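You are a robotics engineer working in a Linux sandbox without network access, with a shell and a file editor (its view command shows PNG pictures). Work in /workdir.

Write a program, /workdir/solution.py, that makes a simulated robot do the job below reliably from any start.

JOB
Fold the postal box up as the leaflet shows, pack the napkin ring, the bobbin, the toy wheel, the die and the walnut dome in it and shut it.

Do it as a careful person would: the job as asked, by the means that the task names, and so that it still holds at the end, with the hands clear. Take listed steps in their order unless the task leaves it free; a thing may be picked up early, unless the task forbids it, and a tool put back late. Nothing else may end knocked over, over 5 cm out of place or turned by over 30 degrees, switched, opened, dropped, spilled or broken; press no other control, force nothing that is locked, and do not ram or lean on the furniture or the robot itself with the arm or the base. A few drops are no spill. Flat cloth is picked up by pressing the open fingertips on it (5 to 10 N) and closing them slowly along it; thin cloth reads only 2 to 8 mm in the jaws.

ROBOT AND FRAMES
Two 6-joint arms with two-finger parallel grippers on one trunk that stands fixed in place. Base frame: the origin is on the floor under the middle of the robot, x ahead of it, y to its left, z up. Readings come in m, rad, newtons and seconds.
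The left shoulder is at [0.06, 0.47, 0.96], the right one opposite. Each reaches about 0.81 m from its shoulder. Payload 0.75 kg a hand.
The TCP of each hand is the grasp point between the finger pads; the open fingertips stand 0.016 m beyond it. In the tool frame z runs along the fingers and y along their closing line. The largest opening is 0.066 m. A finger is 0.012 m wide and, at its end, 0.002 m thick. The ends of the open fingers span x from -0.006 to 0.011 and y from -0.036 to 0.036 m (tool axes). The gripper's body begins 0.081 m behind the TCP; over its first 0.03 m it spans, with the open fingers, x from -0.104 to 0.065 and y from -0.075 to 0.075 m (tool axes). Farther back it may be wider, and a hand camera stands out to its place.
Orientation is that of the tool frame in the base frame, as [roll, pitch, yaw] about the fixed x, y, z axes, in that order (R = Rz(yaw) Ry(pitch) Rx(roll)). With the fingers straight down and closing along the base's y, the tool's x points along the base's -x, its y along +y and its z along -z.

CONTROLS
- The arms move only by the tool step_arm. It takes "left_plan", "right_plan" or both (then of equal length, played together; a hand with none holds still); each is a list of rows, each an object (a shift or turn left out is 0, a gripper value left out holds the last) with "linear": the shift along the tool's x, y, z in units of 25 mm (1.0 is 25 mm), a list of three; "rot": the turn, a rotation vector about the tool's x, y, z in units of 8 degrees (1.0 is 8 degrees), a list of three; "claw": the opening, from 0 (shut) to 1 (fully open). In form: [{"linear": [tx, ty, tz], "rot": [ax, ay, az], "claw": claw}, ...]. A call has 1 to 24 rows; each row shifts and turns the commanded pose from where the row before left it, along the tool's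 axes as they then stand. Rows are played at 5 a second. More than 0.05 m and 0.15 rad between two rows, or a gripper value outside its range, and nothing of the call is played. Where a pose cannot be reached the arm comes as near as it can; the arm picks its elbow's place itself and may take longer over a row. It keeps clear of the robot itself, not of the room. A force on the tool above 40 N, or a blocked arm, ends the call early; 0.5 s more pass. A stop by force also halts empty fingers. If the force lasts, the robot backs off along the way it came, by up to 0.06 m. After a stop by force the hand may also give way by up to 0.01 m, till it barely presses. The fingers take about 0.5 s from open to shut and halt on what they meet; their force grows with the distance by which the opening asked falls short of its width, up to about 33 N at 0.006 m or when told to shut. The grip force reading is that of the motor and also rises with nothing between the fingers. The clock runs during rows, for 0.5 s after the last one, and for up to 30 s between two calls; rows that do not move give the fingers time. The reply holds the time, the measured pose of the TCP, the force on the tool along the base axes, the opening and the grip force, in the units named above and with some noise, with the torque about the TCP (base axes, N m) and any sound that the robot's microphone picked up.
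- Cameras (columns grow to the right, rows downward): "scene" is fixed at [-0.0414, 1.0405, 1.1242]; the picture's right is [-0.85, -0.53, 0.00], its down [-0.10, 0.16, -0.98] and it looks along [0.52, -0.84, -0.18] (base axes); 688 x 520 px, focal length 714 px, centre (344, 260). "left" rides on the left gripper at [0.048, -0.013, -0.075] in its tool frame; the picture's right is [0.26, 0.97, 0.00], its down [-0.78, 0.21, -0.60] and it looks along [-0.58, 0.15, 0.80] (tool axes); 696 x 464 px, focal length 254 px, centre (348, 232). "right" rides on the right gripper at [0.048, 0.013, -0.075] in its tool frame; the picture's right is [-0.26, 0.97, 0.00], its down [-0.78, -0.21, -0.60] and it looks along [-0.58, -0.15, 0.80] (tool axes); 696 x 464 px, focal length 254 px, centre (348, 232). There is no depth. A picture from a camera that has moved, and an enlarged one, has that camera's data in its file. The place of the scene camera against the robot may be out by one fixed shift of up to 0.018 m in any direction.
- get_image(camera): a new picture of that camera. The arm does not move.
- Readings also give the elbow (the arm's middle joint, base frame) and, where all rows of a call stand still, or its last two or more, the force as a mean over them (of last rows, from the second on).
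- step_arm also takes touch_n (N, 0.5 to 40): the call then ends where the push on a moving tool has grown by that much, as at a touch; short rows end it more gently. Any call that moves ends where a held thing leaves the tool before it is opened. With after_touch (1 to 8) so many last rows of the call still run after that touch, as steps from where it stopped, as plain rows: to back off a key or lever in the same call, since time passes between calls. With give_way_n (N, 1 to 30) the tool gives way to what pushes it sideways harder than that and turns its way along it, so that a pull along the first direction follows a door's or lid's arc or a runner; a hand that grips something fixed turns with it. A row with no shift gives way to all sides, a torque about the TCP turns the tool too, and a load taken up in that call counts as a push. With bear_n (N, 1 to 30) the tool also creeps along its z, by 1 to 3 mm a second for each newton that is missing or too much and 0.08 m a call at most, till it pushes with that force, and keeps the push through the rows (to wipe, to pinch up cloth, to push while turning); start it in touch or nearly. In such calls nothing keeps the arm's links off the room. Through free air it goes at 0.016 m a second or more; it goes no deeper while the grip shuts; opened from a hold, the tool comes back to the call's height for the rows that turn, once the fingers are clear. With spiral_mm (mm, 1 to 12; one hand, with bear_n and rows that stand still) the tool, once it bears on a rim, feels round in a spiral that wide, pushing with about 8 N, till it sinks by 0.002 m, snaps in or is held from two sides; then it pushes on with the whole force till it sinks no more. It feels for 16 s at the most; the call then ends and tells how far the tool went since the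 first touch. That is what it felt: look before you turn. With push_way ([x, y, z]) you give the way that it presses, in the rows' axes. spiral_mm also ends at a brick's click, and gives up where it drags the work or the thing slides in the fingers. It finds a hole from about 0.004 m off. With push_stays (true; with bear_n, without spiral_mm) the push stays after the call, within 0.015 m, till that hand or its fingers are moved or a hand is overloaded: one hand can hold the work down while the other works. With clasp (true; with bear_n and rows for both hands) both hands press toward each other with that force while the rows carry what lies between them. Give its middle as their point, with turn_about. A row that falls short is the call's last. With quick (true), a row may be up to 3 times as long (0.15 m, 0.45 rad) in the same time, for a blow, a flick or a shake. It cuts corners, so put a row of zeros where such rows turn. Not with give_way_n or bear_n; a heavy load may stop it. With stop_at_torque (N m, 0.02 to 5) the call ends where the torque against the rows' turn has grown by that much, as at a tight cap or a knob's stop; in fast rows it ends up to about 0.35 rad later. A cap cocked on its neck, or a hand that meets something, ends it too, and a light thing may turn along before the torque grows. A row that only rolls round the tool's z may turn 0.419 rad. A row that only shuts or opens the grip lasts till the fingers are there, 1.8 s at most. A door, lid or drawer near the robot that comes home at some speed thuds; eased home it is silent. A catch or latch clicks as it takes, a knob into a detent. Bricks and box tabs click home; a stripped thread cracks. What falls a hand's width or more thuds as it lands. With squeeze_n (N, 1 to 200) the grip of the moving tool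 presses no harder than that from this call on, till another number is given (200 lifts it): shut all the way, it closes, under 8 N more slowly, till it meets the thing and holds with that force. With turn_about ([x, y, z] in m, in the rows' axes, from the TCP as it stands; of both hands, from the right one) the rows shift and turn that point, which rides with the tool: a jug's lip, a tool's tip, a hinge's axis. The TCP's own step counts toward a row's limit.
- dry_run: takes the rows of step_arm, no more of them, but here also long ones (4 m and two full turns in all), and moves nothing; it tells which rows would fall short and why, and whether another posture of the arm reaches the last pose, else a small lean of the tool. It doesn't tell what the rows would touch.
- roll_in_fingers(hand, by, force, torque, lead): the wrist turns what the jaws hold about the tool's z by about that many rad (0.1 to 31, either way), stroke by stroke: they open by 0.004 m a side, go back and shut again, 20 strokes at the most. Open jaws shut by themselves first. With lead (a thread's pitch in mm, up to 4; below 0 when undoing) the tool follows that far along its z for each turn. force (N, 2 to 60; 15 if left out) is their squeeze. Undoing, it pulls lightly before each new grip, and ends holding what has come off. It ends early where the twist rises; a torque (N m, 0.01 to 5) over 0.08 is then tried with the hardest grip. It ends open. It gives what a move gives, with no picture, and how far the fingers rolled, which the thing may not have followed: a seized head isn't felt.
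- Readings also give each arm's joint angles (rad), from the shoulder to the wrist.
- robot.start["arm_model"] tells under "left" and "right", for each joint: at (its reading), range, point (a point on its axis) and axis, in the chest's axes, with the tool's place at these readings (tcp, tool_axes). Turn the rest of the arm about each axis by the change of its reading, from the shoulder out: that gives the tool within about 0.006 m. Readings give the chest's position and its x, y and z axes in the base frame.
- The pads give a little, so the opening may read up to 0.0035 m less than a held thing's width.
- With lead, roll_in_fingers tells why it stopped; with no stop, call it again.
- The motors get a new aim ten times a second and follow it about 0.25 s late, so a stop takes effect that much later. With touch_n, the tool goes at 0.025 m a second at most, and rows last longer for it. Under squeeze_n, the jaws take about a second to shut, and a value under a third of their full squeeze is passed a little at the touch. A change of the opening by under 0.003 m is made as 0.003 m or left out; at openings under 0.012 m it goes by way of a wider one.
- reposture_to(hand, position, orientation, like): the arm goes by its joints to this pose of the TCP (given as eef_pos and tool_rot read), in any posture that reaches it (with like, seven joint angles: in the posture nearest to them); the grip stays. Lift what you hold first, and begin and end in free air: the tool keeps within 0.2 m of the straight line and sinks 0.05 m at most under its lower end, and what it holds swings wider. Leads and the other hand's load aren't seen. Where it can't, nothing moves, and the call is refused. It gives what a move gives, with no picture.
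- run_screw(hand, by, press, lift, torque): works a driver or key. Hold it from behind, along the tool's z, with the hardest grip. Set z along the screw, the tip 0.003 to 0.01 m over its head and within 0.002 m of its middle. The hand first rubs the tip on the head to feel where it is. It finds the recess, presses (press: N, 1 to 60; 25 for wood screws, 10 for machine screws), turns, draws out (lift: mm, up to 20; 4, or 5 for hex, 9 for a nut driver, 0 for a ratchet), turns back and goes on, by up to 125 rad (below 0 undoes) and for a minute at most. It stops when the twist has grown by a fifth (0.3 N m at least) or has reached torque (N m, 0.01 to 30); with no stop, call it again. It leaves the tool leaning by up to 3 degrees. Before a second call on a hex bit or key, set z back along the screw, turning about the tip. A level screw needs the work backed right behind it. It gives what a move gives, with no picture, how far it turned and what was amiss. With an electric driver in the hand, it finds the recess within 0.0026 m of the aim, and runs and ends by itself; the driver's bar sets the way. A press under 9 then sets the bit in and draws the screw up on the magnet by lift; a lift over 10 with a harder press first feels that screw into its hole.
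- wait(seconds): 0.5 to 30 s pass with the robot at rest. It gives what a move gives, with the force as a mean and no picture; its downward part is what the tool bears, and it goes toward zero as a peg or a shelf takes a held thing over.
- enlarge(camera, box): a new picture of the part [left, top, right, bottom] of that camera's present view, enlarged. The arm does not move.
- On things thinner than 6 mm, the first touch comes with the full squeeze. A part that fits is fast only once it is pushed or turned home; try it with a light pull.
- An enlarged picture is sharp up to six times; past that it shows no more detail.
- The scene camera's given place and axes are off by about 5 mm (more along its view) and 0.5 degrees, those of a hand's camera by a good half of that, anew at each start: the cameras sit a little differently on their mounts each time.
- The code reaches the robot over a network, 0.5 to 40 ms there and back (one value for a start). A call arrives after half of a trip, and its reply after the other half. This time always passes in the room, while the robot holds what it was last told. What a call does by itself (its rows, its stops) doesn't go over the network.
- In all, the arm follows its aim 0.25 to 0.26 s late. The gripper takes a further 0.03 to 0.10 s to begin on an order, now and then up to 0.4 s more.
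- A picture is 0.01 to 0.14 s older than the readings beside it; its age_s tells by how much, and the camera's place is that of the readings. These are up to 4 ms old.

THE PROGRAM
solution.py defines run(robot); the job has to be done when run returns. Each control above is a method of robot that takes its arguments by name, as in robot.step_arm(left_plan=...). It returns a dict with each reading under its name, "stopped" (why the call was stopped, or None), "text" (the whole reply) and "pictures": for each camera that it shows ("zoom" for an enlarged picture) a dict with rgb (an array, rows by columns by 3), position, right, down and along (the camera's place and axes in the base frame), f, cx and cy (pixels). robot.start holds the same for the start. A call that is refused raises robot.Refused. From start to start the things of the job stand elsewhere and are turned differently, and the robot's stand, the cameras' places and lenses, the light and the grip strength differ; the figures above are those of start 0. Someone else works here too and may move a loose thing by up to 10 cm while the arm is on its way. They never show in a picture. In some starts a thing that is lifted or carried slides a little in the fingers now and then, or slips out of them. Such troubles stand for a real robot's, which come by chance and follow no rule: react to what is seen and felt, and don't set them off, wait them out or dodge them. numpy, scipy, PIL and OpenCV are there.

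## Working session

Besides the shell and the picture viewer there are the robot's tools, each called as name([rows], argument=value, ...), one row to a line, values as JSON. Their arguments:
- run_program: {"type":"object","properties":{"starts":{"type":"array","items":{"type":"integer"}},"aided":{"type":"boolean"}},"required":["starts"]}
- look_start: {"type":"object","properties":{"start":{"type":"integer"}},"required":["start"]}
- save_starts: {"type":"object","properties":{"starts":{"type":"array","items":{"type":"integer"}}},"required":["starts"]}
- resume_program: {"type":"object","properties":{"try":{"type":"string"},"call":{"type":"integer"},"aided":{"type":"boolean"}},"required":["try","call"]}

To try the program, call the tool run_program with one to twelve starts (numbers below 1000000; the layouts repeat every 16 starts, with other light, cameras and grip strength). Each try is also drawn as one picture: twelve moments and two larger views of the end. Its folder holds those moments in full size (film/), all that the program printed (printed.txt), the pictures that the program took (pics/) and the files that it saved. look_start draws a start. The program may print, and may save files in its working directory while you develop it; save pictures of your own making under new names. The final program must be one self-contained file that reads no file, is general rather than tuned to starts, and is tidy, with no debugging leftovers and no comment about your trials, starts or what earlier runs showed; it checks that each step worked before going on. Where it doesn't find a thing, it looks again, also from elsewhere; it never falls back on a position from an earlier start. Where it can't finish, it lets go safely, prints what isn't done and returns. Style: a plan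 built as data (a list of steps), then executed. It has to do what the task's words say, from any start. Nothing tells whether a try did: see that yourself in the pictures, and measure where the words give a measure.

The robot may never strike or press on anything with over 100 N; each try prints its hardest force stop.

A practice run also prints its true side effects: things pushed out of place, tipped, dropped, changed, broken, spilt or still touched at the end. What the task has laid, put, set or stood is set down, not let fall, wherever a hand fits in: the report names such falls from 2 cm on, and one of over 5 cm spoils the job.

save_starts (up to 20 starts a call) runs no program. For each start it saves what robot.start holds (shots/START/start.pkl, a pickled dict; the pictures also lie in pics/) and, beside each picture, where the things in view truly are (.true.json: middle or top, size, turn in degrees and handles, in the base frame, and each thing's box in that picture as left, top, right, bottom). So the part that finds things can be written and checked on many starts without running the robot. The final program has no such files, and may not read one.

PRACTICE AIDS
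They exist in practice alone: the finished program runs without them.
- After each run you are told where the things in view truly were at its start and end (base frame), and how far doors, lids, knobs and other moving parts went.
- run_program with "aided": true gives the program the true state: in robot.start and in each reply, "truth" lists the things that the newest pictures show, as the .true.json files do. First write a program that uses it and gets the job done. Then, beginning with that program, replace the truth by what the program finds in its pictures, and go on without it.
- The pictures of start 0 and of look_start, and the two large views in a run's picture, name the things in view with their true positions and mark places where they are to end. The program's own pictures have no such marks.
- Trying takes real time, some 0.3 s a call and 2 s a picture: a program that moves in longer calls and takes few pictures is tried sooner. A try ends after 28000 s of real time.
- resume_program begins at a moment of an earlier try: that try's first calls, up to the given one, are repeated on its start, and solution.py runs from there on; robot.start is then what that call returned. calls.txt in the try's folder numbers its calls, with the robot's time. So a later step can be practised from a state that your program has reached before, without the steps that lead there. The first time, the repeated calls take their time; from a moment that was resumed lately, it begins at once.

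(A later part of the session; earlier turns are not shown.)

```bash
cd /workdir && cat src/f_world.py src/k_items.py
```

```text
# ---------------------------------------------------------------- what the robot knows

LOCAL = np.r_[[0.7 * MM] * 3, [0.2 * DEG] * 3]                  # pose error that changes from place to place
ARM_ERRORS = np.r_[np.array([1.2, 0.6, 0.9, 3.5, 2, 3]) * DEG, [1 * MM] * 3, [2.5 * MM] * 3, LOCAL]
HANDS = ("left", "right")
SIGHT = unit([-0.13, 0, 1])                                     # where a hand camera sees clear of the fingers
ITEMS = {"napkin ring": (42, 28), "bobbin": (34, 32), "toy wheel": (41, 20), "die": (30, 30),
         "walnut dome": (40, 28)}                               # width and height, mm


def arm_covariance(hand):
    """The covariance of an arm's errors. Its joints' offsets turn the hand far more than they shift it."""
    P, J = np.diag(ARM_ERRORS ** 2), forward(hand, np.array([0.7, 0.6, 1.4, 0, 1.1, 0.7]))[2][:3]
    shift = np.c_[J, np.zeros((3, 12))]
    return P - P @ shift.T @ np.linalg.solve(shift @ P @ shift.T + np.eye(3) * (5 * MM) ** 2, shift @ P)


def box_frame(place):
    """Origin and axes of the box frame for a place (x, y, heading), or for many."""
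    x, y, heading = np.moveaxis(np.asarray(place, float), -1, 0)
    c, s, zero = np.cos(heading), np.sin(heading), 0 * x
    B = np.stack([np.stack(row, -1) for row in ((c, -s, zero), (s, c, zero), (zero, zero, zero + 1))], -2)
    return np.stack([x, y, zero + TABLE + HALF], -1), B


def rest_pose(hand):
    return tool_at(np.r_[shoulder(hand)[:2] + (0.22, 0), 1.08], -UP, Y_, 0, OPEN)


def item_solid(name, at, floor=TABLE):
    width, height = np.array(ITEMS[name]) * MM
    radius = width / 2 * (1.35 if name == "die" else 1)
    return block((-radius, -radius, 0), (radius, radius, height), origin=np.r_[at[:2], floor], corner=radius)


def spreads(angles, free, spread):
    """How far each panel may be from where it is believed to be."""
    loose = {NAMES[k] for name in free for k in CARRIED[name]} | {name for name in angles if abs(angles[name]) > 4 * DEG}
    return np.array([spread if name in free else 4 if "ear" in name and PANELS[name]["parent"] in loose else
                     1.2 if name in loose else 0.4 for name in NAMES[1:]]) * DEG


class World:
    """The arms, the box and the things round it; one filter follows the arms' errors and the box's place."""

    def __init__(self, robot):
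        self.robot = robot
        self.x = np.zeros(39)
        self.P = block_diag(*map(arm_covariance, HANDS), np.zeros((3, 3)))
        self.arms = {hand: Arm(robot, hand, self.x[18 * k:18 * k + 18]) for k, hand in enumerate(HANDS)}
        self.arms["left"].other, self.arms["right"].other = self.arms["right"], self.arms["left"]
        self.angles = dict.fromkeys(NAMES[1:], 0.0)
        self.table = None                                       # the top as a solid
        self.fixed = list(ROBOT)                                # solids to keep clear of
        self.items = {}                                         # x, y and turn of each thing that lies on the table
        self.packed = {}                                        # the same of each that lies in the box

    @property
    def place(self):
        return self.x[36:]

    def to_base(self, pose):
        t, B = box_frame(self.place)
        return (t + B @ pose[0], B @ pose[1], *pose[2:])

    def to_box(self, pose):
        t, B = box_frame(self.place)
        return ((pose[0] - t) @ B, B.T @ pose[1], *pose[2:])

    def point_in_box(self, at):
        t, B = box_frame(self.place)
        return (at - t) @ B

    def boxed(self, at):
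        """Whether a place of the table lies between the box's four walls."""
        return self.angles["front wall"] > 60 * DEG and np.abs(self.point_in_box(np.r_[at[:2], 0])[:2]).max() < 0.078

    def disturbed(self, shift=5 * MM, spin=2 * DEG):
        """The box may have moved by about so much."""
        self.P[36:, 36:] += np.diag([shift, shift, spin]) ** 2

    def shift(self, place):
        """The box, and what is in it, has gone to another place."""
        local = {name: self.point_in_box(np.r_[at[:2], 0]) for name, at in self.packed.items()}
        self.place[:] = place
        for name, at in local.items():
            self.packed[name][:2] = self.to_base((at, np.eye(3)))[0][:2]

    def camera(self, hand, pose=None):
        """Where a hand's camera is, or would be at a pose of the tool."""
        arm = self.arms[hand]
        p, R = pose[:2] if pose else arm.pose()
        return p + R @ arm.mount[0], R @ arm.mount[1]

    def picture(self, hand):
        return self.robot.get_image(camera=hand)["pictures"][hand]

    def fit(self, hand, view, angles, free=(), spread=8):
        """Fit the card's silhouette in a hand's picture. Gives the fit and what the filter needs to take it in."""
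        arm, k = self.arms[hand], 18 * HANDS.index(hand)
        keep, arm.travel, near = np.exp(-arm.travel / 0.7), 0.0, slice(k + 12, k + 18)
        self.x[near] *= keep
        self.P[near] *= keep
        self.P[:, near] *= keep
        self.P[near, near] += np.diag(LOCAL ** 2) * (1 - keep ** 2)
        (p, R), (t, B), c = arm.pose(), box_frame(self.place), self.camera(hand)[0]
        H, lever = np.zeros((6, 39)), np.eye(6)
        lever[:3, 3:] = -skew(c - p)
        H[:, k:k + 6], H[:, near] = lever @ forward(hand, arm.q)[2], lever
        H[:3, k + 6:k + 9], H[:3, k + 9:k + 12] = R, np.eye(3)
        H[0, 36] = H[1, 37] = H[5, 38] = -1
        H[:3, 38] = -cross(UP, c - t)
        H = np.vstack([B.T @ H[:3], B.T @ H[3:]])
        prior = np.diag(np.r_[np.zeros(6), spreads(angles, free, spread)] ** 2)
        prior[:6, :6] = S = H @ self.P @ H.T + np.diag([0.2 * MM] * 3 + [0.05 * DEG] * 3) ** 2
        fit = view.fit(*self.to_box(self.camera(hand)), angles, prior)
        return fit and dict(fit, gain=self.P @ H.T @ np.linalg.inv(S), prior=S)

    def take_in(self, fit):
        self.x += fit["gain"] @ fit["x"][:6]
        self.P -= fit["gain"] @ (fit["prior"] - fit["cov"][:6, :6]) @ fit["gain"].T
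        self.angles = fit["angles"]

    # ---- moves in free air

    def obstacles(self, hand, but=None, arms=True, thick=4 * MM):
        """All solids that this arm has to keep clear of; with no thickness given to the card, the box is left out."""
        t, B = box_frame(self.place)
        solids = [(t + B @ c, B @ R, half, 0) for c, R, half, _ in panel_solids(self.angles, thick)]
        solids = self.fixed + (solids + [item_solid(*item) for item in self.packed.items()]) * (thick > 0)
        solids += [item_solid(name, at) for name, at in self.items.items() if name != but]
        return solids + self.other_arm(hand) * arms

    def other_arm(self, hand):
        other = self.arms[hand].other
        links = link_points(other.hand, other.q, *other.pose())
        return [block(at - 0.035, at + 0.035) for at in links] + hand_solids(*other.pose(), other.width)

    def crowded(self, hand, pose):
        """Whether the other arm is in the way of a hand that goes to this pose."""
        return distance(placed(BODY, *pose[:2]), self.other_arm(hand)).min() < 0.05

    def gaps(self, hand, p, R, opening):
        """How far the arm stays from everything at each of these tool poses."""
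        solids = self.obstacles(hand)
        pts = np.concatenate([placed(BODY, p, R), fingers_at(p, R, opening)], -2)
        links = link_points(hand, np.nan_to_num(self.arms[hand].joints_for(p, R)), p, R)
        return np.minimum(np.minimum(distance(pts, solids), pts[..., 2] - TABLE).min(-1),
                          distance(links, solids).min(-1) - 0.035)

    def travel(self, hand, pose):
        """Bring a hand to a pose (p, R, opening) of the base frame, over whatever stands between."""
        arm = self.arms[hand]
        start, end = arm.goal, arm.joints_for(*pose[:2])
        if np.isnan(end).any():
            raise Failed(f"out of the {hand} arm's reach")
        best = None
        for up in (0, 0.12, 0.25, 0.4, 0.6, 0.85):
            for back in (0, 0.35, 0.7)[:3 if up else 1]:
                lift = up * np.array([0, -1, back, 0, 0.3 * back, 0])
                corners = np.array([start, lifted(start, lift), lifted(end, lift), end])
                qs = np.vstack([np.linspace(a, b, int(np.abs(b - a).max() / 0.06) + 2)
                                for a, b in zip(corners, corners[1:])])
                p, R = (np.array(part) for part in zip(*map(arm.pose, qs)))
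                gaps = self.gaps(hand, p, R, max(arm.width, pose[2]))
                ends = np.min([gaps[k] + 0.3 * np.linalg.norm(p - p[k], axis=1) + 0.015 * np.abs(qs - qs[k]).max(1)
                               for k in (0, -1)], 0)
                short = (np.minimum(ends - 3 * MM, 35 * MM) - gaps).max()
                if best is None or short < best[0] - 2 * MM:
                    best = short, gaps.min() - min(gaps[0], gaps[-1], 0), corners[1:]
            if best[0] <= 0:
                break
        if best[1] < -2 * MM:
            raise Failed(f"the {hand} arm has no free way")
        arm.swing(best[2], pose[2])

    def ferry(self, hand, name, start, end, lowest):
        """Carry a thing between two holds, round the raised lid and no higher than need be; it ends at a least height."""
        arm, solids = self.arms[hand], self.obstacles(hand, name)
        (p0, R0), (p1, R1), ups = start, end, np.array([15, 30, 46, 62]) * MM
        spin = wrap(np.arctan2(*(R1 @ R0.T)[1::-1, 0]))
        tip0, tip1, ts = p0 + R0 @ TIP, p1 + R1 @ TIP, np.linspace(0, 1, 25)[:, None]
        side, best = cross(UP, unit(tip1 - tip0 + 1e-6)), (-9, None)
        for bulge, whole in product((0, 0.06, -0.06, 0.12, -0.12, 0.2, -0.2), (0, -np.sign(spin))):
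            tips = tip0 + (tip1 - tip0) * ts + side * bulge * np.sin(np.pi * ts)
            R = box_frame(ts * UP * (spin + 2 * np.pi * whole))[1] @ R0
            p = tips - R @ TIP + ups[:, None, None] * UP
            load = tips * [1, 1, 0] + (TABLE + ups[:, None, None] + 0.034) * UP
            gaps = np.min([distance(placed(BODY, p, R), solids).min(2) - 0.012, distance(load, solids) - 0.034,
                           distance(fingers_at(p, R, arm.width), solids).min(2) - 0.005], 0)
            k = np.minimum(gaps, 0.005).argmax(0)
            k[-1] = max(k[-1], np.searchsorted(ups, lowest))
            k = np.max([np.pad(k, 2, "edge")[n:n + len(k)] for n in range(5)], 0), np.arange(len(k))
            q = arm.joints_for(p[k], R)
            if joint_margin(q) > -0.05 and np.abs(q[-1] - arm.joints_for(p[k][-1], R1)).max() < 0.1:
                score = min(gaps[k].min(), 0.004) - 0.01 * abs(bulge) - 0.002 * abs(whole)
                best = max(best, (score, list(zip(p[k], R))), key=lambda option: option[0])
        if best[0] < -0.012:
            raise Failed(f"there is no way to carry the {name}")
        arm.move(best[1][:1], step=8 * MM, rest=0)
        arm.move(best[1][2::2], step=25 * MM, spin=8 * DEG, free=True)

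    def rest(self, hand):
        """Draw an arm back over the robot's deck."""
        if np.linalg.norm(self.arms[hand].pose()[0] - rest_pose(hand)[0]) > 0.03:
            self.travel(hand, rest_pose(hand))

    def vantages(self, hand, target, reach, tilts, lowest=0.0):
        """Tool poses from which a hand's camera sees a point from so far, with how far the joints have to go."""
        arm = self.arms[hand]
        sights = [leaning(tilt * DEG, level(side * DEG)) for tilt in tilts for side in range(0, 360, 30 if tilt else 360)]
        clear = axes(SIGHT, arm.mount[1][:, 0]).T
        R = np.array([axes(sight, level(yaw * DEG)) @ clear for sight in sights for yaw in range(0, 360, 20)])
        p = target - reach * R @ SIGHT - R @ arm.mount[0]
        q = arm.joints_for(p, R)
        far = (np.abs(q - arm.goal) * [1, 1, 1, 0.5, 0.5, 0.5]).max(1)
        i = np.flatnonzero((joint_margin(q[:, None]) > 0.08) & (p[:, 2] > lowest))
        i = i[self.gaps(hand, p[i], R[i], OPEN) > 0.025] if len(i) else i
        return [((p[k], R[k], OPEN), far[k]) for k in i[np.argsort(far[i])]]

    # ---- looking at the box

    def explain(self, hand, view, free, spread):
        """The better of two fits: from the believed angles, and from those that cover most of the card."""
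        fit = self.fit(hand, view, self.angles, free, spread)
        if free and (spread > 5 or not (fit and fit["sound"])):
            camera = (fit["c"], fit["R"]) if fit and fit["sound"] else self.to_box(self.camera(hand))
            angles = view.scan(*camera, fit["angles"] if fit and fit["sound"] else self.angles, list(free))
            other = self.fit(hand, view, angles, free, 8)
            if other and (not fit or (other["sound"], other["cover"] - 150) > (fit["sound"], fit["cover"])):
                return other
        return fit

    def match(self, hand, view, free=(), spread=8, searches=((0.04, 9), (0.14, 45))):
        """Take in what a picture shows of the box, searching for it if need be. Tells whether it was made out."""
        fit, kept = self.explain(hand, view, free, spread), (self.place.copy(), self.P.copy())
        for span, swing in searches:
            if fit and fit["sound"]:
                break
            score, place = search_box(view, *self.camera(hand), self.angles, kept[0], span, swing)
            if score > 0.25:
                self.shift(place)
                self.disturbed(12 * MM, 4 * DEG)
                fit = self.explain(hand, view, free, spread)
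                if not (fit and fit["sound"] and fit["count"] > 70):
                    self.shift(kept[0])
                    fit, self.P = None, kept[1].copy()
        seen(self, hand, fit, free)
        if fit and fit["sound"]:
            self.take_in(fit)
        return bool(fit and fit["sound"])

    def look(self, hand, free=(), held=()):
        """Check and refine the box's place from where the hand is; held are the bodies in its fingers."""
        view, was = View(self.picture(hand)), self.place.copy()
        view.hide(grown(view.drawn(*self.camera(hand), held), 10))
        if not self.match(hand, view, free, 3):
            card, ground = view.cover(*self.to_box(self.camera(hand)), self.angles)
            if ground > 0.12 * card + 1000:
                raise Moved("the box is not where it was")
        if np.linalg.norm((self.place - was) * [1, 1, 0.15]) > 0.022:
            raise Moved("the box has moved")

    def viewpoints(self, hand, free):
        """Poses to see the box from, first those that tell most about its place and these panels' angles."""
        arm, options, (t, B) = self.arms[hand], [], box_frame(self.place)
        pts = edge_points(self.angles, np.isin(EDGE_PANEL, CARRIED[free[-1]] if free else range(8)))[0]
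        screens = [((c - t) @ B, B.T @ R, *size) for c, R, *size in self.fixed + self.other_arm(hand)]
        sweep = [block((-0.3, -0.08, 0), (0.1, 0.08, 0.22), B, t)] * ("lid" in free)
        for reach in (0.24, 0.32):
            near = self.vantages(hand, t + B @ pts.mean(0) * 0.8, reach, (0, 18, 36, 52), TABLE + 0.11)
            near = [(pose, far) for pose, far in near if distance(fingers_at(*pose), sweep).min() > 0][:130]
            for pose, far in near[:10] + near[10::3]:
                camera = self.to_box(self.camera(hand, pose))
                options.append((arm.view.doubt(*camera, self.angles, free, screens) + 0.8 * far, pose))
        return sorted(options, key=lambda option: option[0])

    def inspect(self, hand, free=()):
        """Measure the box's place and these panels' angles, from elsewhere and with the other hand if need be."""
        tried = []
        for attempt, hand in enumerate([hand, hand, self.arms[hand].other.hand, hand]):
            if attempt:
                self.rest(self.arms[hand].other.hand)
            if attempt == 3:
                self.rest(hand)
                self.search_scene()
            options = [option for option in self.viewpoints(hand, free)
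                       if all(np.linalg.norm(option[1][0] - at) > 0.1 for at in tried[-2:] * (attempt < 3))]
            if options:
                self.travel(hand, options[0][1])
                tried.append(options[0][1][0])
                if measure(self, hand, free, options[0][0]):
                    return
        raise Failed("the box can't be made out")

    def search_scene(self):
        """Find the box anew with the scene camera."""
        view = View(self.picture("scene"))
        score, place = search_box(view, *stated_camera(view.pic), self.angles, self.place, 0.9, 180)
        if score < 0.2:
            raise Failed("the box is not to be seen")
        self.shift(place)
        self.disturbed(40 * MM, 8 * DEG)


# ---------------------------------------------------------------- carrying the things

GRIPS = {"napkin ring": (15, 7), "bobbin": (28, 10), "toy wheel": (12, 5), "die": (17, 7),
         "walnut dome": (10, 3)}                                # height of the hold and the tips' way past it, mm
LEANS = (0, 12, -12, 24, -24, 34, -34, 42, -42, 49, -49)
YAWS = np.arange(0, 360, 15) * DEG


def holding(name, at, lean, yaws, floor=TABLE):
    """Tool poses that hold a thing standing at a place, closing along each of the yaws."""
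    R = box_frame(np.outer(yaws, UP))[1] @ axes(-UP, X_) @ turn(Y_ * lean * DEG)
    height, past = np.array(GRIPS[name]) * MM
    return np.asarray(at)[..., None, :2] @ np.eye(2, 3) + UP * (floor + height) + R @ (UP * past - TIP), R


def hovering(p, R):
    """Where the tool waits over a hold, with the thing in its camera's sight."""
    return p + UP * 0.04 - R[..., 2] * 0.025


def hold_scores(world, hand, name, at, lean, yaws, opening, floor=TABLE, card=True):
    """How well a hand can hold a thing at a place, at each yaw; 1 is ample."""
    p, R = holding(name, at, lean, yaws, floor)
    p, R = np.stack([p, hovering(p, R)], 1), np.stack([R, R], 1)
    q = world.arms[hand].joints_for(p, R)
    score = np.minimum(joint_margin(q) / 0.12, 1.3)
    i = np.flatnonzero(score > 0)
    if len(i):
        solids = world.obstacles(hand, but=name, arms=False, thick=HALF * card)
        gaps = [distance(placed(BODY, p[i], R[i]), solids) / 0.02, distance(fingers_at(p[i], R[i], opening), solids) / 0.006,
                (distance(link_points(hand, q[i], p[i], R[i]), solids) - 0.035) / 0.02,
                (placed(CORNERS, p[i], R[i])[..., 2] - TABLE) / 0.02]
        score[i] = np.min([score[i], *(gap.min((1, 2)) for gap in gaps)], 0)
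    return score - (lean / 75) ** 2


def pick_yaws(world, name):
    """The ways in which the fingers may close on a thing, and what each costs. They set a die square by themselves."""
    if name != "die":
        return YAWS, 0
    askew = np.tile([0, 8, -8, 16, -16], 4)
    return world.items[name][2] + (np.repeat(range(0, 360, 90), 5) + askew) * DEG, (askew / 28) ** 2


def picks(world, name, card=True):
    """The scores and yaws of each hand and lean that can pick a thing up."""
    found, (yaws, cost) = {}, pick_yaws(world, name)
    for hand, lean in product(HANDS, LEANS):
        opening = min(OPEN, ITEMS[name][0] * MM + 0.022)
        score = hold_scores(world, hand, name, world.items[name], lean, yaws, opening, card=card) - cost
        if score.max() > 0:
            found[hand, lean] = score, yaws
    return found


def transport(world, name, options, to, floor=TABLE):
    """The best (score, hand, lean, yaw at the thing, yaw at the place) to bring a thing to a place."""
    best = (0, None)
    for (hand, lean), (first, yaws) in options.items():
        if first.max() > best[0]:
            second = hold_scores(world, hand, name, to, lean, YAWS, ITEMS[name][0] * MM + 0.008, floor)
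            arm = world.arms[hand]
            qa, qb = (np.nan_to_num(arm.joints_for(*holding(name, at, lean, y)))
                      for at, y in ((world.items[name], yaws), (to, YAWS)))
            far = 0.1 * np.abs(qa[:, None] - qb).max(2) + 0.02 * np.abs(qa - arm.goal).max(1)[:, None]
            score = np.minimum(first[:, None], second) / (1 + far)
            i, j = np.unravel_index(score.argmax(), score.shape)
            if score[i, j] > best[0]:
                best = score[i, j], hand, lean, yaws[i], YAWS[j]
    return best if best[1] else None


def carry(world, name, to, slot=None):
    """Bring a thing to a place on the table, or to a slot in the box. If that fails, it is set down where it was."""
    width, floor = ITEMS[name][0] * MM, TABLE + 2 * HALF * (slot is not None)
    choice = transport(world, name, picks(world, name), to, floor)
    if choice is None:
        raise Failed(f"no hand can bring the {name} there")
    _, hand, lean, yaw, last_yaw = choice
    arm, was, low = world.arms[hand], world.items[name].copy(), 0.0

    def pose(at, yaw, level_of, up=0.0):
        p, R = holding(name, at, lean, [yaw], level_of)
        return p[0] + UP * (up + low), R[0]

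    def set_down(at, yaw, level_of):
        arm.move([pose(at, yaw, level_of, 12 * MM)], free=True)
        arm.move([pose(at, yaw, level_of, -MM)], step=3 * MM)
        arm.load = None
        arm.grip(min(OPEN, arm.width + 0.009), squeeze_n=200)
        world.items[name] = np.r_[at[:2], yaw]
        if world.boxed(at):
            world.packed[name] = world.items.pop(name)
        p, R = pose(at, yaw, level_of)
        arm.move([(p + UP * 0.035, R), (hovering(p, R), R)], step=10 * MM)
        note(world, arm, "left " + name, 2)

    world.rest(arm.other.hand)
    p, R = pose(was, yaw, TABLE)
    world.travel(hand, (hovering(p, R), R, OPEN))
    spot(world, hand, name)
    at = world.items[name]
    if np.linalg.norm((at - was)[:2]) > 15 * MM:
        raise Moved(f"the {name} has moved")
    if name == "die":
        askew = wrap(4 * (at[2] - yaw)) / 4
        yaw += askew - np.clip(askew, -16 * DEG, 16 * DEG)
    arm.move([(*pose(at, yaw, TABLE, 0.03), min(OPEN, width + 0.022))], free=True)
    arm.move([pose(at, yaw, TABLE)], free=True)
    arm.grip(0, squeeze_n=18)
    note(world, arm, "took " + name, 2)
    if not width - 14 * MM < arm.width < width + 6 * MM:
        raise Failed(f"the {name} is not in the fingers")
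    low, arm.load = arm.pose()[0][2] - pose(at, yaw, TABLE)[0][2], (name, arm.width)
    try:
        world.ferry(hand, name, pose(at, yaw, TABLE), pose(to, last_yaw, TABLE), 0.05 * (slot is not None))
        if slot is not None:
            heading = world.place[2]
            world.look(hand, held=[body + arm.tip() * UP - UP * (TABLE + GRIPS[name][0] * MM) for body in item_bodies(name, arm.tip())])
            to, last_yaw = world.to_base((np.r_[slot, 0], np.eye(3)))[0], last_yaw + world.place[2] - heading
        set_down(to, last_yaw, floor)
    except Failed:
        if name in world.items:
            world.items[name] = np.r_[arm.tip()[:2], 0]
        if arm.load:
            arm.opening, (p, R) = 0.0, arm.pose()
            arm.move([(p * [1, 1, 0] + UP * pose(at, yaw, TABLE, 0.062)[0][2], R)])
            world.ferry(hand, name, raised(arm.pose(), -0.062), pose(at, yaw, TABLE), 0)
            set_down(at, yaw, TABLE)
        raise
    return hand


class Pack:
    """Set a thing down in the box. The things stand like the five on a die, so the fingers fit between them."""

    tries, panels = 5, ()
    SLOTS = {"napkin ring": (-38, -34), "bobbin": (-3, 0), "toy wheel": (-38, 34), "die": (32, -34), "walnut dome": (32, 34)}

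    def __init__(self, name):
        self.name, self.what, self.slot = name, f"pack the {name}", np.array(self.SLOTS[name]) * MM
        self.known = {}

    def done(self, world):
        return self.name in world.packed

    def result(self, angles):
        return angles

    def ways(self, angles):
        before = list(self.SLOTS.items())[:list(ITEMS).index(self.name)]
        walls, ways = panel_solids(angles, 2.5 * MM), []
        others = walls + [item_solid(name, np.array(slot) * MM, HALF) for name, slot in before]
        for lean in LEANS:
            for pose in zip(*holding(self.name, self.slot, lean, YAWS[::2], HALF), [(ITEMS[self.name][0] + 8) * MM] * 12):
                ways.append(Way([raised(pose, 0.06), pose], (lean / 70) ** 2, [(*self.slot, 0)], lean=lean))
        return [way for way in ways if way.room(walls) > 6 * MM and way.room((), others) > MM]

    def fetching(self, world, angles, places):
        """For each hand and lean, how well the thing can be picked up with the box at each place."""
        (t, B), walls, scores = box_frame(places), panel_solids(angles, HALF), {}
        near = np.flatnonzero(np.linalg.norm(places[:, :2] - world.items[self.name][:2], axis=1) < 0.34)
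        for key, (score, yaws) in picks(world, self.name, card=False).items():
            best = np.argsort(-score)[:8]
            p, R = holding(self.name, world.items[self.name], key[1], yaws[best])
            pts = np.concatenate([placed(CORNERS, p, R), fingers_at(p, R, OPEN)[:, FINGER_CORNERS]], 1)
            gaps = distance((pts[:, None] - t[near, None]) @ B[near], walls).min(2)
            scores[key] = np.full(len(places), score.max())
            scores[key][near] = np.minimum(score[best, None], gaps / 0.02 - 0.3).max(0)
        return scores

    def scores(self, world, ways, angles, places):
        """How well the thing can be packed with the box at each place: in one go, or by taking it anew on the way."""
        def put():
            return {(hand, lean): np.max([fitness(way, hand, places, world, world.fixed) for way in ways if way.lean == lean], 0)
                    for hand in HANDS for lean in {way.lean for way in ways}}

        puts = remembered(self.known, (places,), put)
        takes = remembered(self.known, (places, *world.items.values()), lambda: self.fetching(world, angles, places))
        none = [np.full(len(places), -1.0)]
        anew = np.minimum(np.max([*takes.values(), *none], 0), np.max([puts[key] for key in puts if abs(key[1]) < 30] + none, 0))
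        return np.max([np.minimum(takes[key], puts[key]) for key in takes if key in puts] + [anew * 0.6], 0)

    def do(self, world, way, planner):
        others = [world.point_in_box(np.r_[at[:2], 0])[:2] for at in world.packed.values()] + [(1, 1)]
        slots = np.array([self.SLOTS[self.name], *self.SLOTS.values(), *product(range(-50, 41, 5), range(-45, 46, 5))]) * MM
        slot = slots[np.minimum(cKDTree(others).query(slots)[0], 0.044).argmax()]
        to = world.to_base((np.r_[slot, 0], np.eye(3)))[0]
        if (transport(world, self.name, picks(world, self.name), to, TABLE + 2 * HALF) or [0])[0] < ENOUGH / 2:
            planner.bring_nearer(self.name, to)
        carry(world, self.name, to, slot)
```

```bash
cd /workdir && sed -n 296,352p src/j_two.py; cat src/h_things.py
```

```text
        world.look(arm.hand, self.panels)
        inwards = -box_frame(world.place)[1] @ jaws.out
        self.raise_wall(world, arm, way, inwards)
        start, arm.clicked = bend(world.angles, "inner wall"), False
        for a in (min(start, 80) - 8, 78, 91, 104, 116, 128, 140, 152, 168):
            if a == 116:
                unpin(world, holder)
            force = inwards * np.interp(a, (70, 100), (7, 0)) - UP * np.interp(a, (start, start + 20), (0, 5))
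            arm.trace([world.to_base(self.hooked(jaws, way.tilt, a))], -jaws.flip * (a < 135), force, squeeze_n=200)
            note(world, arm, f"roll {a:.0f}")
            if np.linalg.norm(arm.pose(arm.goal)[0] - arm.pose()[0]) > 16 * MM:
                raise Failed("the inner wall does not go over")
        world.angles = {**self.result(world.angles), "wall top": 48 * DEG, "inner wall": 120 * DEG}
        world.place[:2] += (inwards * (2.5 - jaws.tip(world, arm, 1)[0]) * MM)[:2]
        world.disturbed(2 * MM, DEG)
        self.click(world, arm, presser)
        self.clicked, (p, R) = arm.clicked, arm.pose()
        arm.move([(p + UP * 0.085, R)], step=12 * MM)
        if not self.clicked:
            world.angles = bent({**world.angles, "front wall": 48 * DEG}, "inner wall", 92)
        world.disturbed(8 * MM, 3 * DEG)
        world.rest(holder.hand)
        if self.clicked:
            world.angles = self.result(world.angles)
        world.inspect(arm.hand, FRONT * (not self.clicked))

    def raise_wall(self, world, arm, way, inwards):
        jaws, start = way.jaws, bend(world.angles, "front wall")
        wedge(world, arm, self.approach(jaws, world.angles, way.tilt))
        for arc in ((8, 16, 24, 32, 40), (48, 55, 62, 68), (74, 79, 83), (86, 87)):
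            force, arc = 7 * (inwards * sin(arc[-1]) + UP * cos(arc[-1])), [a for a in arc if a > start - 15]
            if arc:
                arm.trace([world.to_base(self.swept(jaws, way.tilt, a)) for a in arc], jaws.flip, force, most=5)
                note(world, arm, f"sweep {arc[-1]:.0f}")
        out, up = jaws.tip(world, arm, 1)
        note(world, arm, "upright", 2)
        if out > 14 or up > 40:
            raise Failed("the front wall does not come up")

    @staticmethod
    def click(world, arm, presser):
        """Press on the wall's top with the other hand and work the fingers till the tabs click into their slots."""
        if arm.clicked:
            return arm.grip(26 * MM)
        with suppress(Failed):
            pin(world, presser, 29)
            for opening in (9.5, 14, 6, 14, 9.5, 14):
                note(world, arm, "pressed", 2)
                if arm.clicked:
                    break
                arm.grip(opening * MM)
                if opening > 10:
                    arm.other.bear(world.to_base(presser.pose(1)), 32, shares=(1,))
                    note(world, arm.other, "more")
        if arm.clicked:
            arm.grip(26 * MM)
        unpin(world, presser)


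# ---------------------------------------------------------------- finding the things

PROFILES = {"napkin ring": [((16, 0), (19, 0), (21, 9), (21, 19), (19, 28), (16, 28))],     # radius and height, mm
            "bobbin": [((17, 0), (17, 3)), ((11, 0), (11, 32)), ((17, 29), (17, 32))],
            "toy wheel": [((20.5, 0), (20.5, 16)), ((8, 0), (8, 20))],
            "die": [((21, 0), (21, 30))],
            "walnut dome": [((20, 0), (20, 12), (16, 21), (10, 28))]}
LOOKS = {"napkin ring": (-0.6, 0.24, -1.5), "bobbin": (-0.04, 0.57, -0.14), "toy wheel": (0.22, 0.2, -0.1),
         "die": (0.22, 0.16, 0), "walnut dome": (-0.24, 0.3, -0.1)}                         # as Search.looks gives them


def circle(step, start=0.0):
    return np.array([level(start + a * DEG) for a in range(0, 361, step)])


def item_bodies(name, at, floor=TABLE):
    """A thing's convex parts."""
    rim = circle(90, at[2] + np.pi / 4) if name == "die" else circle(20)
    arcs = [rim[k:k + 3] for k in range(0, 18, 2)] if name == "napkin ring" else [rim]
    return [np.vstack([(arc * radius + UP * height) * MM for radius, height in part]) + np.r_[at[:2], floor]
            for part in PROFILES[name] for arc in arcs]


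class Search:
    """A hand's picture, prepared for finding the named things on the table or on the card."""

    def __init__(self, world, hand, view, names, q=None):
        arm, self.world, self.view = world.arms[hand], world, view
        self.camera, corners = world.camera(hand, arm.pose(q)), np.array(list(product((-1, 1), repeat=3)))
        solids = world.fixed + world.other_arm(hand) * (q is None)
        known = [np.maximum(c + corners * half @ R.T, (-9, -9, TABLE)) for c, R, half, _ in solids]
        for name, at in {**world.items, **world.packed}.items():
            known += item_bodies(name, at) * (name not in names)
        card = view.mask(*world.to_box(self.camera), world.angles, 1)
        known = grown(view.drawn(*self.camera, known), 4) | grown(card, 4) & grown(1 - card, 4)
        known |= grown(finger_mask(view, arm, arm.width if q is None else OPEN), 12)
        known[:8] = known[-8:] = known[:, :8] = known[:, -8:] = 1
        foreign, plain = ramp(view.warmth, -0.3, -0.05), (card > known) & (view.warmth > 0.3)
        if plain.any():
            red = np.log(cv2.GaussianBlur(view.pic["rgb"].astype("f4"), (0, 0), 1.5) + 4) @ np.float32([1, -1.6, 0.6])
            red, pale = red - np.median(red[plain]), np.percentile(view.warmth[plain], 30) - view.warmth
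            glow = ramp(view.light / np.median(view.light[plain]), 1.1, 1.3) * ramp(-pale, 0.08, 0.14)
            foreign = np.where(card, np.max([ramp(red, 0.04, 0.08), ramp(pale, 0.05, 0.11), glow], 0), foreign)
        self.evidence = (2 * foreign - 1) * (1 - known)

    def window(self, name, at):
        """The part of the picture round a thing, with the thing's silhouette and a band round it."""
        mask = self.view.drawn(*self.camera, item_bodies(name, at))
        x, y, width, height = cv2.boundingRect(mask)
        band = max(2, (width + height) // 18)
        part = np.s_[max(y - band, 0):y + height + band, max(x - band, 0):x + width + band]
        return part, mask[part] > 0, grown(mask[part], band) > mask[part]

    def score(self, name, at):
        part, mask, band = self.window(name, at)
        return (self.evidence[part][mask].sum() - self.evidence[part][band].sum()) / max(mask.sum() + band.sum(), 60)

    def fit(self, name, at, steps=(6, 3, 1.5, 0.7)):
        """The place near another where a thing's silhouette fits best, and how well (up to 1)."""
        turns = np.arange(0, 90 if name == "die" else 1, 15) * DEG
        best = max((self.score(name, np.r_[at[:2], yaw]), *at[:2], yaw) for yaw in turns)
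        moves = np.diag([MM, MM, 2.5 * DEG])[:2 + (name == "die")]
        for step in steps:
            for _ in range(4):
                best, last = max(best, *((self.score(name, to), *to) for to in best[1:] + step * np.r_[moves, -moves])), best
                if best == last:
                    break
        return best[0], np.array(best[1:])

    def looks(self, name, at):
        """A thing's brightness against the table's, its warmth, and the brightness of its top's middle against the rest."""
        part, mask, band = self.window(name, at)
        light, warmth, known = np.log(self.view.light[part] + 4), self.view.warmth[part], self.evidence[part] != 0
        top = self.view.drawn(*self.camera, [np.r_[at[:2], TABLE + ITEMS[name][1] * MM] + 8 * MM * circle(60)])[part] > 0
        own = np.percentile(light[mask & known], 75)
        return own - np.percentile(light[band], 80), np.median(warmth[mask & known]), np.median(light[top]) - own if top.any() else 0

    def judge(self, names, near):
        """For each name: how badly it suits the blob at a place, how well its silhouette fits, and where."""
        fits = [(name, *self.fit(name, near, (6, 3, 1.5))) for name in names]
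        unlike = [np.subtract(self.looks(name, at), LOOKS[name]) ** 2 @ (12, 70, 4) if score > 0.3 else 9 for name, score, at in fits]
        return [(25 * (1 - score) + min(cost, 9), score, at) for cost, (_, score, at) in zip(unlike, fits)]

    def sightings(self, names):
        """What is made of each blob."""
        plane = on_table(self.view, self.camera[0] - UP * 0.014, self.camera[1], self.evidence)[0]
        free = (distance(GRID, [self.world.table]) < -0.008) & (distance(GRID + UP * 0.014, self.world.fixed) > 0.008)
        for _ in range(len(ITEMS) + 3):
            score, at, _ = best_spot(plane, [(0, shape([circle(20) * 0.02]))], free)
            if score < 0.3:
                break
            free &= np.linalg.norm(GRID[..., :2] - at, axis=2) > 0.03
            yield self.judge(names, at)


def identify(world, names, sightings, least=0.55):
    """Give the things the sightings that suit them best. Gives the names that are left without a good one."""
    blobs = []
    for best, sighting in sorted(((min(fits, key=lambda fit: fit[0]), fits) for fits in sightings), key=lambda both: both[0][0]):
        if all(np.linalg.norm((best[2] - at)[:2]) > 0.03 for at, _ in blobs):
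            blobs.append((best[2], sighting))
    costs = np.array([[fit[0] for fit in sighting] for _, sighting in blobs]).reshape(-1, len(names))
    fits = {names[j]: blobs[i][1][j] for i, j in zip(*linear_sum_assignment(costs))}
    note_items(world, fits)
    world.items.update({name: at for name, (_, score, at) in fits.items() if score > least})
    return [name for name in names if name not in fits or fits[name][1] <= least]


def find_items(world, names, near=None):
    """Look for these things round where they were last seen, or else near a place, and then all over the table."""
    pts = GRID[::8, ::8].reshape(-1, 3)
    pts = pts[(distance(pts, [world.table]) < -0.01) & (distance(pts + UP * 0.02, world.fixed) > 0.01)]
    unseen, sightings, missing = np.ones(len(pts)), [], names
    for attempt, least in enumerate((0.72, 0.66, 0.6, 0.55, 0.5, 0.45, 0.45)):
        last = np.array([world.items.get(name, near)[:2] for name in missing])
        hands = sorted(HANDS, key=lambda hand: np.linalg.norm(shoulder(hand)[:2] - last.mean(0)) + 0.1 * (hand == "left"))
        hand, apart = hands[attempt % 3 == 2], np.linalg.norm(pts[:, None, :2] - last, axis=2)
        world.rest(world.arms[hand].other.hand)
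        worth = unseen * np.exp(-apart / (0.04 + 0.025 * attempt)).sum(1)
        view, shows = overlook(world, hand, pts, worth, 0.28 + 0.02 * attempt, TABLE + 0.13)
        unseen *= 1 - 0.85 * shows
        if view:
            world.match(hand, view, searches=())
            sightings += Search(world, hand, view, names).sightings(names)
        missing = identify(world, names, sightings, least)
        if not missing:
            break
    for name in names:
        if name in world.items and world.boxed(world.items[name]):
            world.packed[name] = world.items.pop(name)
        elif name in missing:
            raise Failed(f"the {name} is not to be seen")


def spot(world, hand, name):
    """Measure a thing's place from close by. If it is gone, or is another thing, find all anew."""
    was, names = world.items[name], list(world.items)
    search = Search(world, hand, View(world.picture(hand)), [name])
    score, at = search.fit(name, was)
    costs = {other: fit[0] for other, fit in zip(names, search.judge(names, at))}
    note_spot(world, name, score, at, costs)
    if score > 0.55 and costs[name] < min(costs.values()) + 3:
        world.items[name] = at
    else:
        find_items(world, names)
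        raise Moved(f"the {name} was not where it had been seen")


def survey(world):
    """Find everything, and with that the errors of both arms."""
    views, names = first_looks(world), list(ITEMS)
    for hand in (views[-1][0], world.arms[views[-1][0]].other.hand, None):
        world.items = {}
        find_room(world, views)
        identify(world, names, [fits for by, q, view in views for fits in Search(world, by, view, names, q).sightings(names)])
        if hand:
            world.rest(world.arms[hand].other.hand)
            world.inspect(hand)
    find_items(world, names, world.to_base((X_ * 0.3, np.eye(3)))[0])
```

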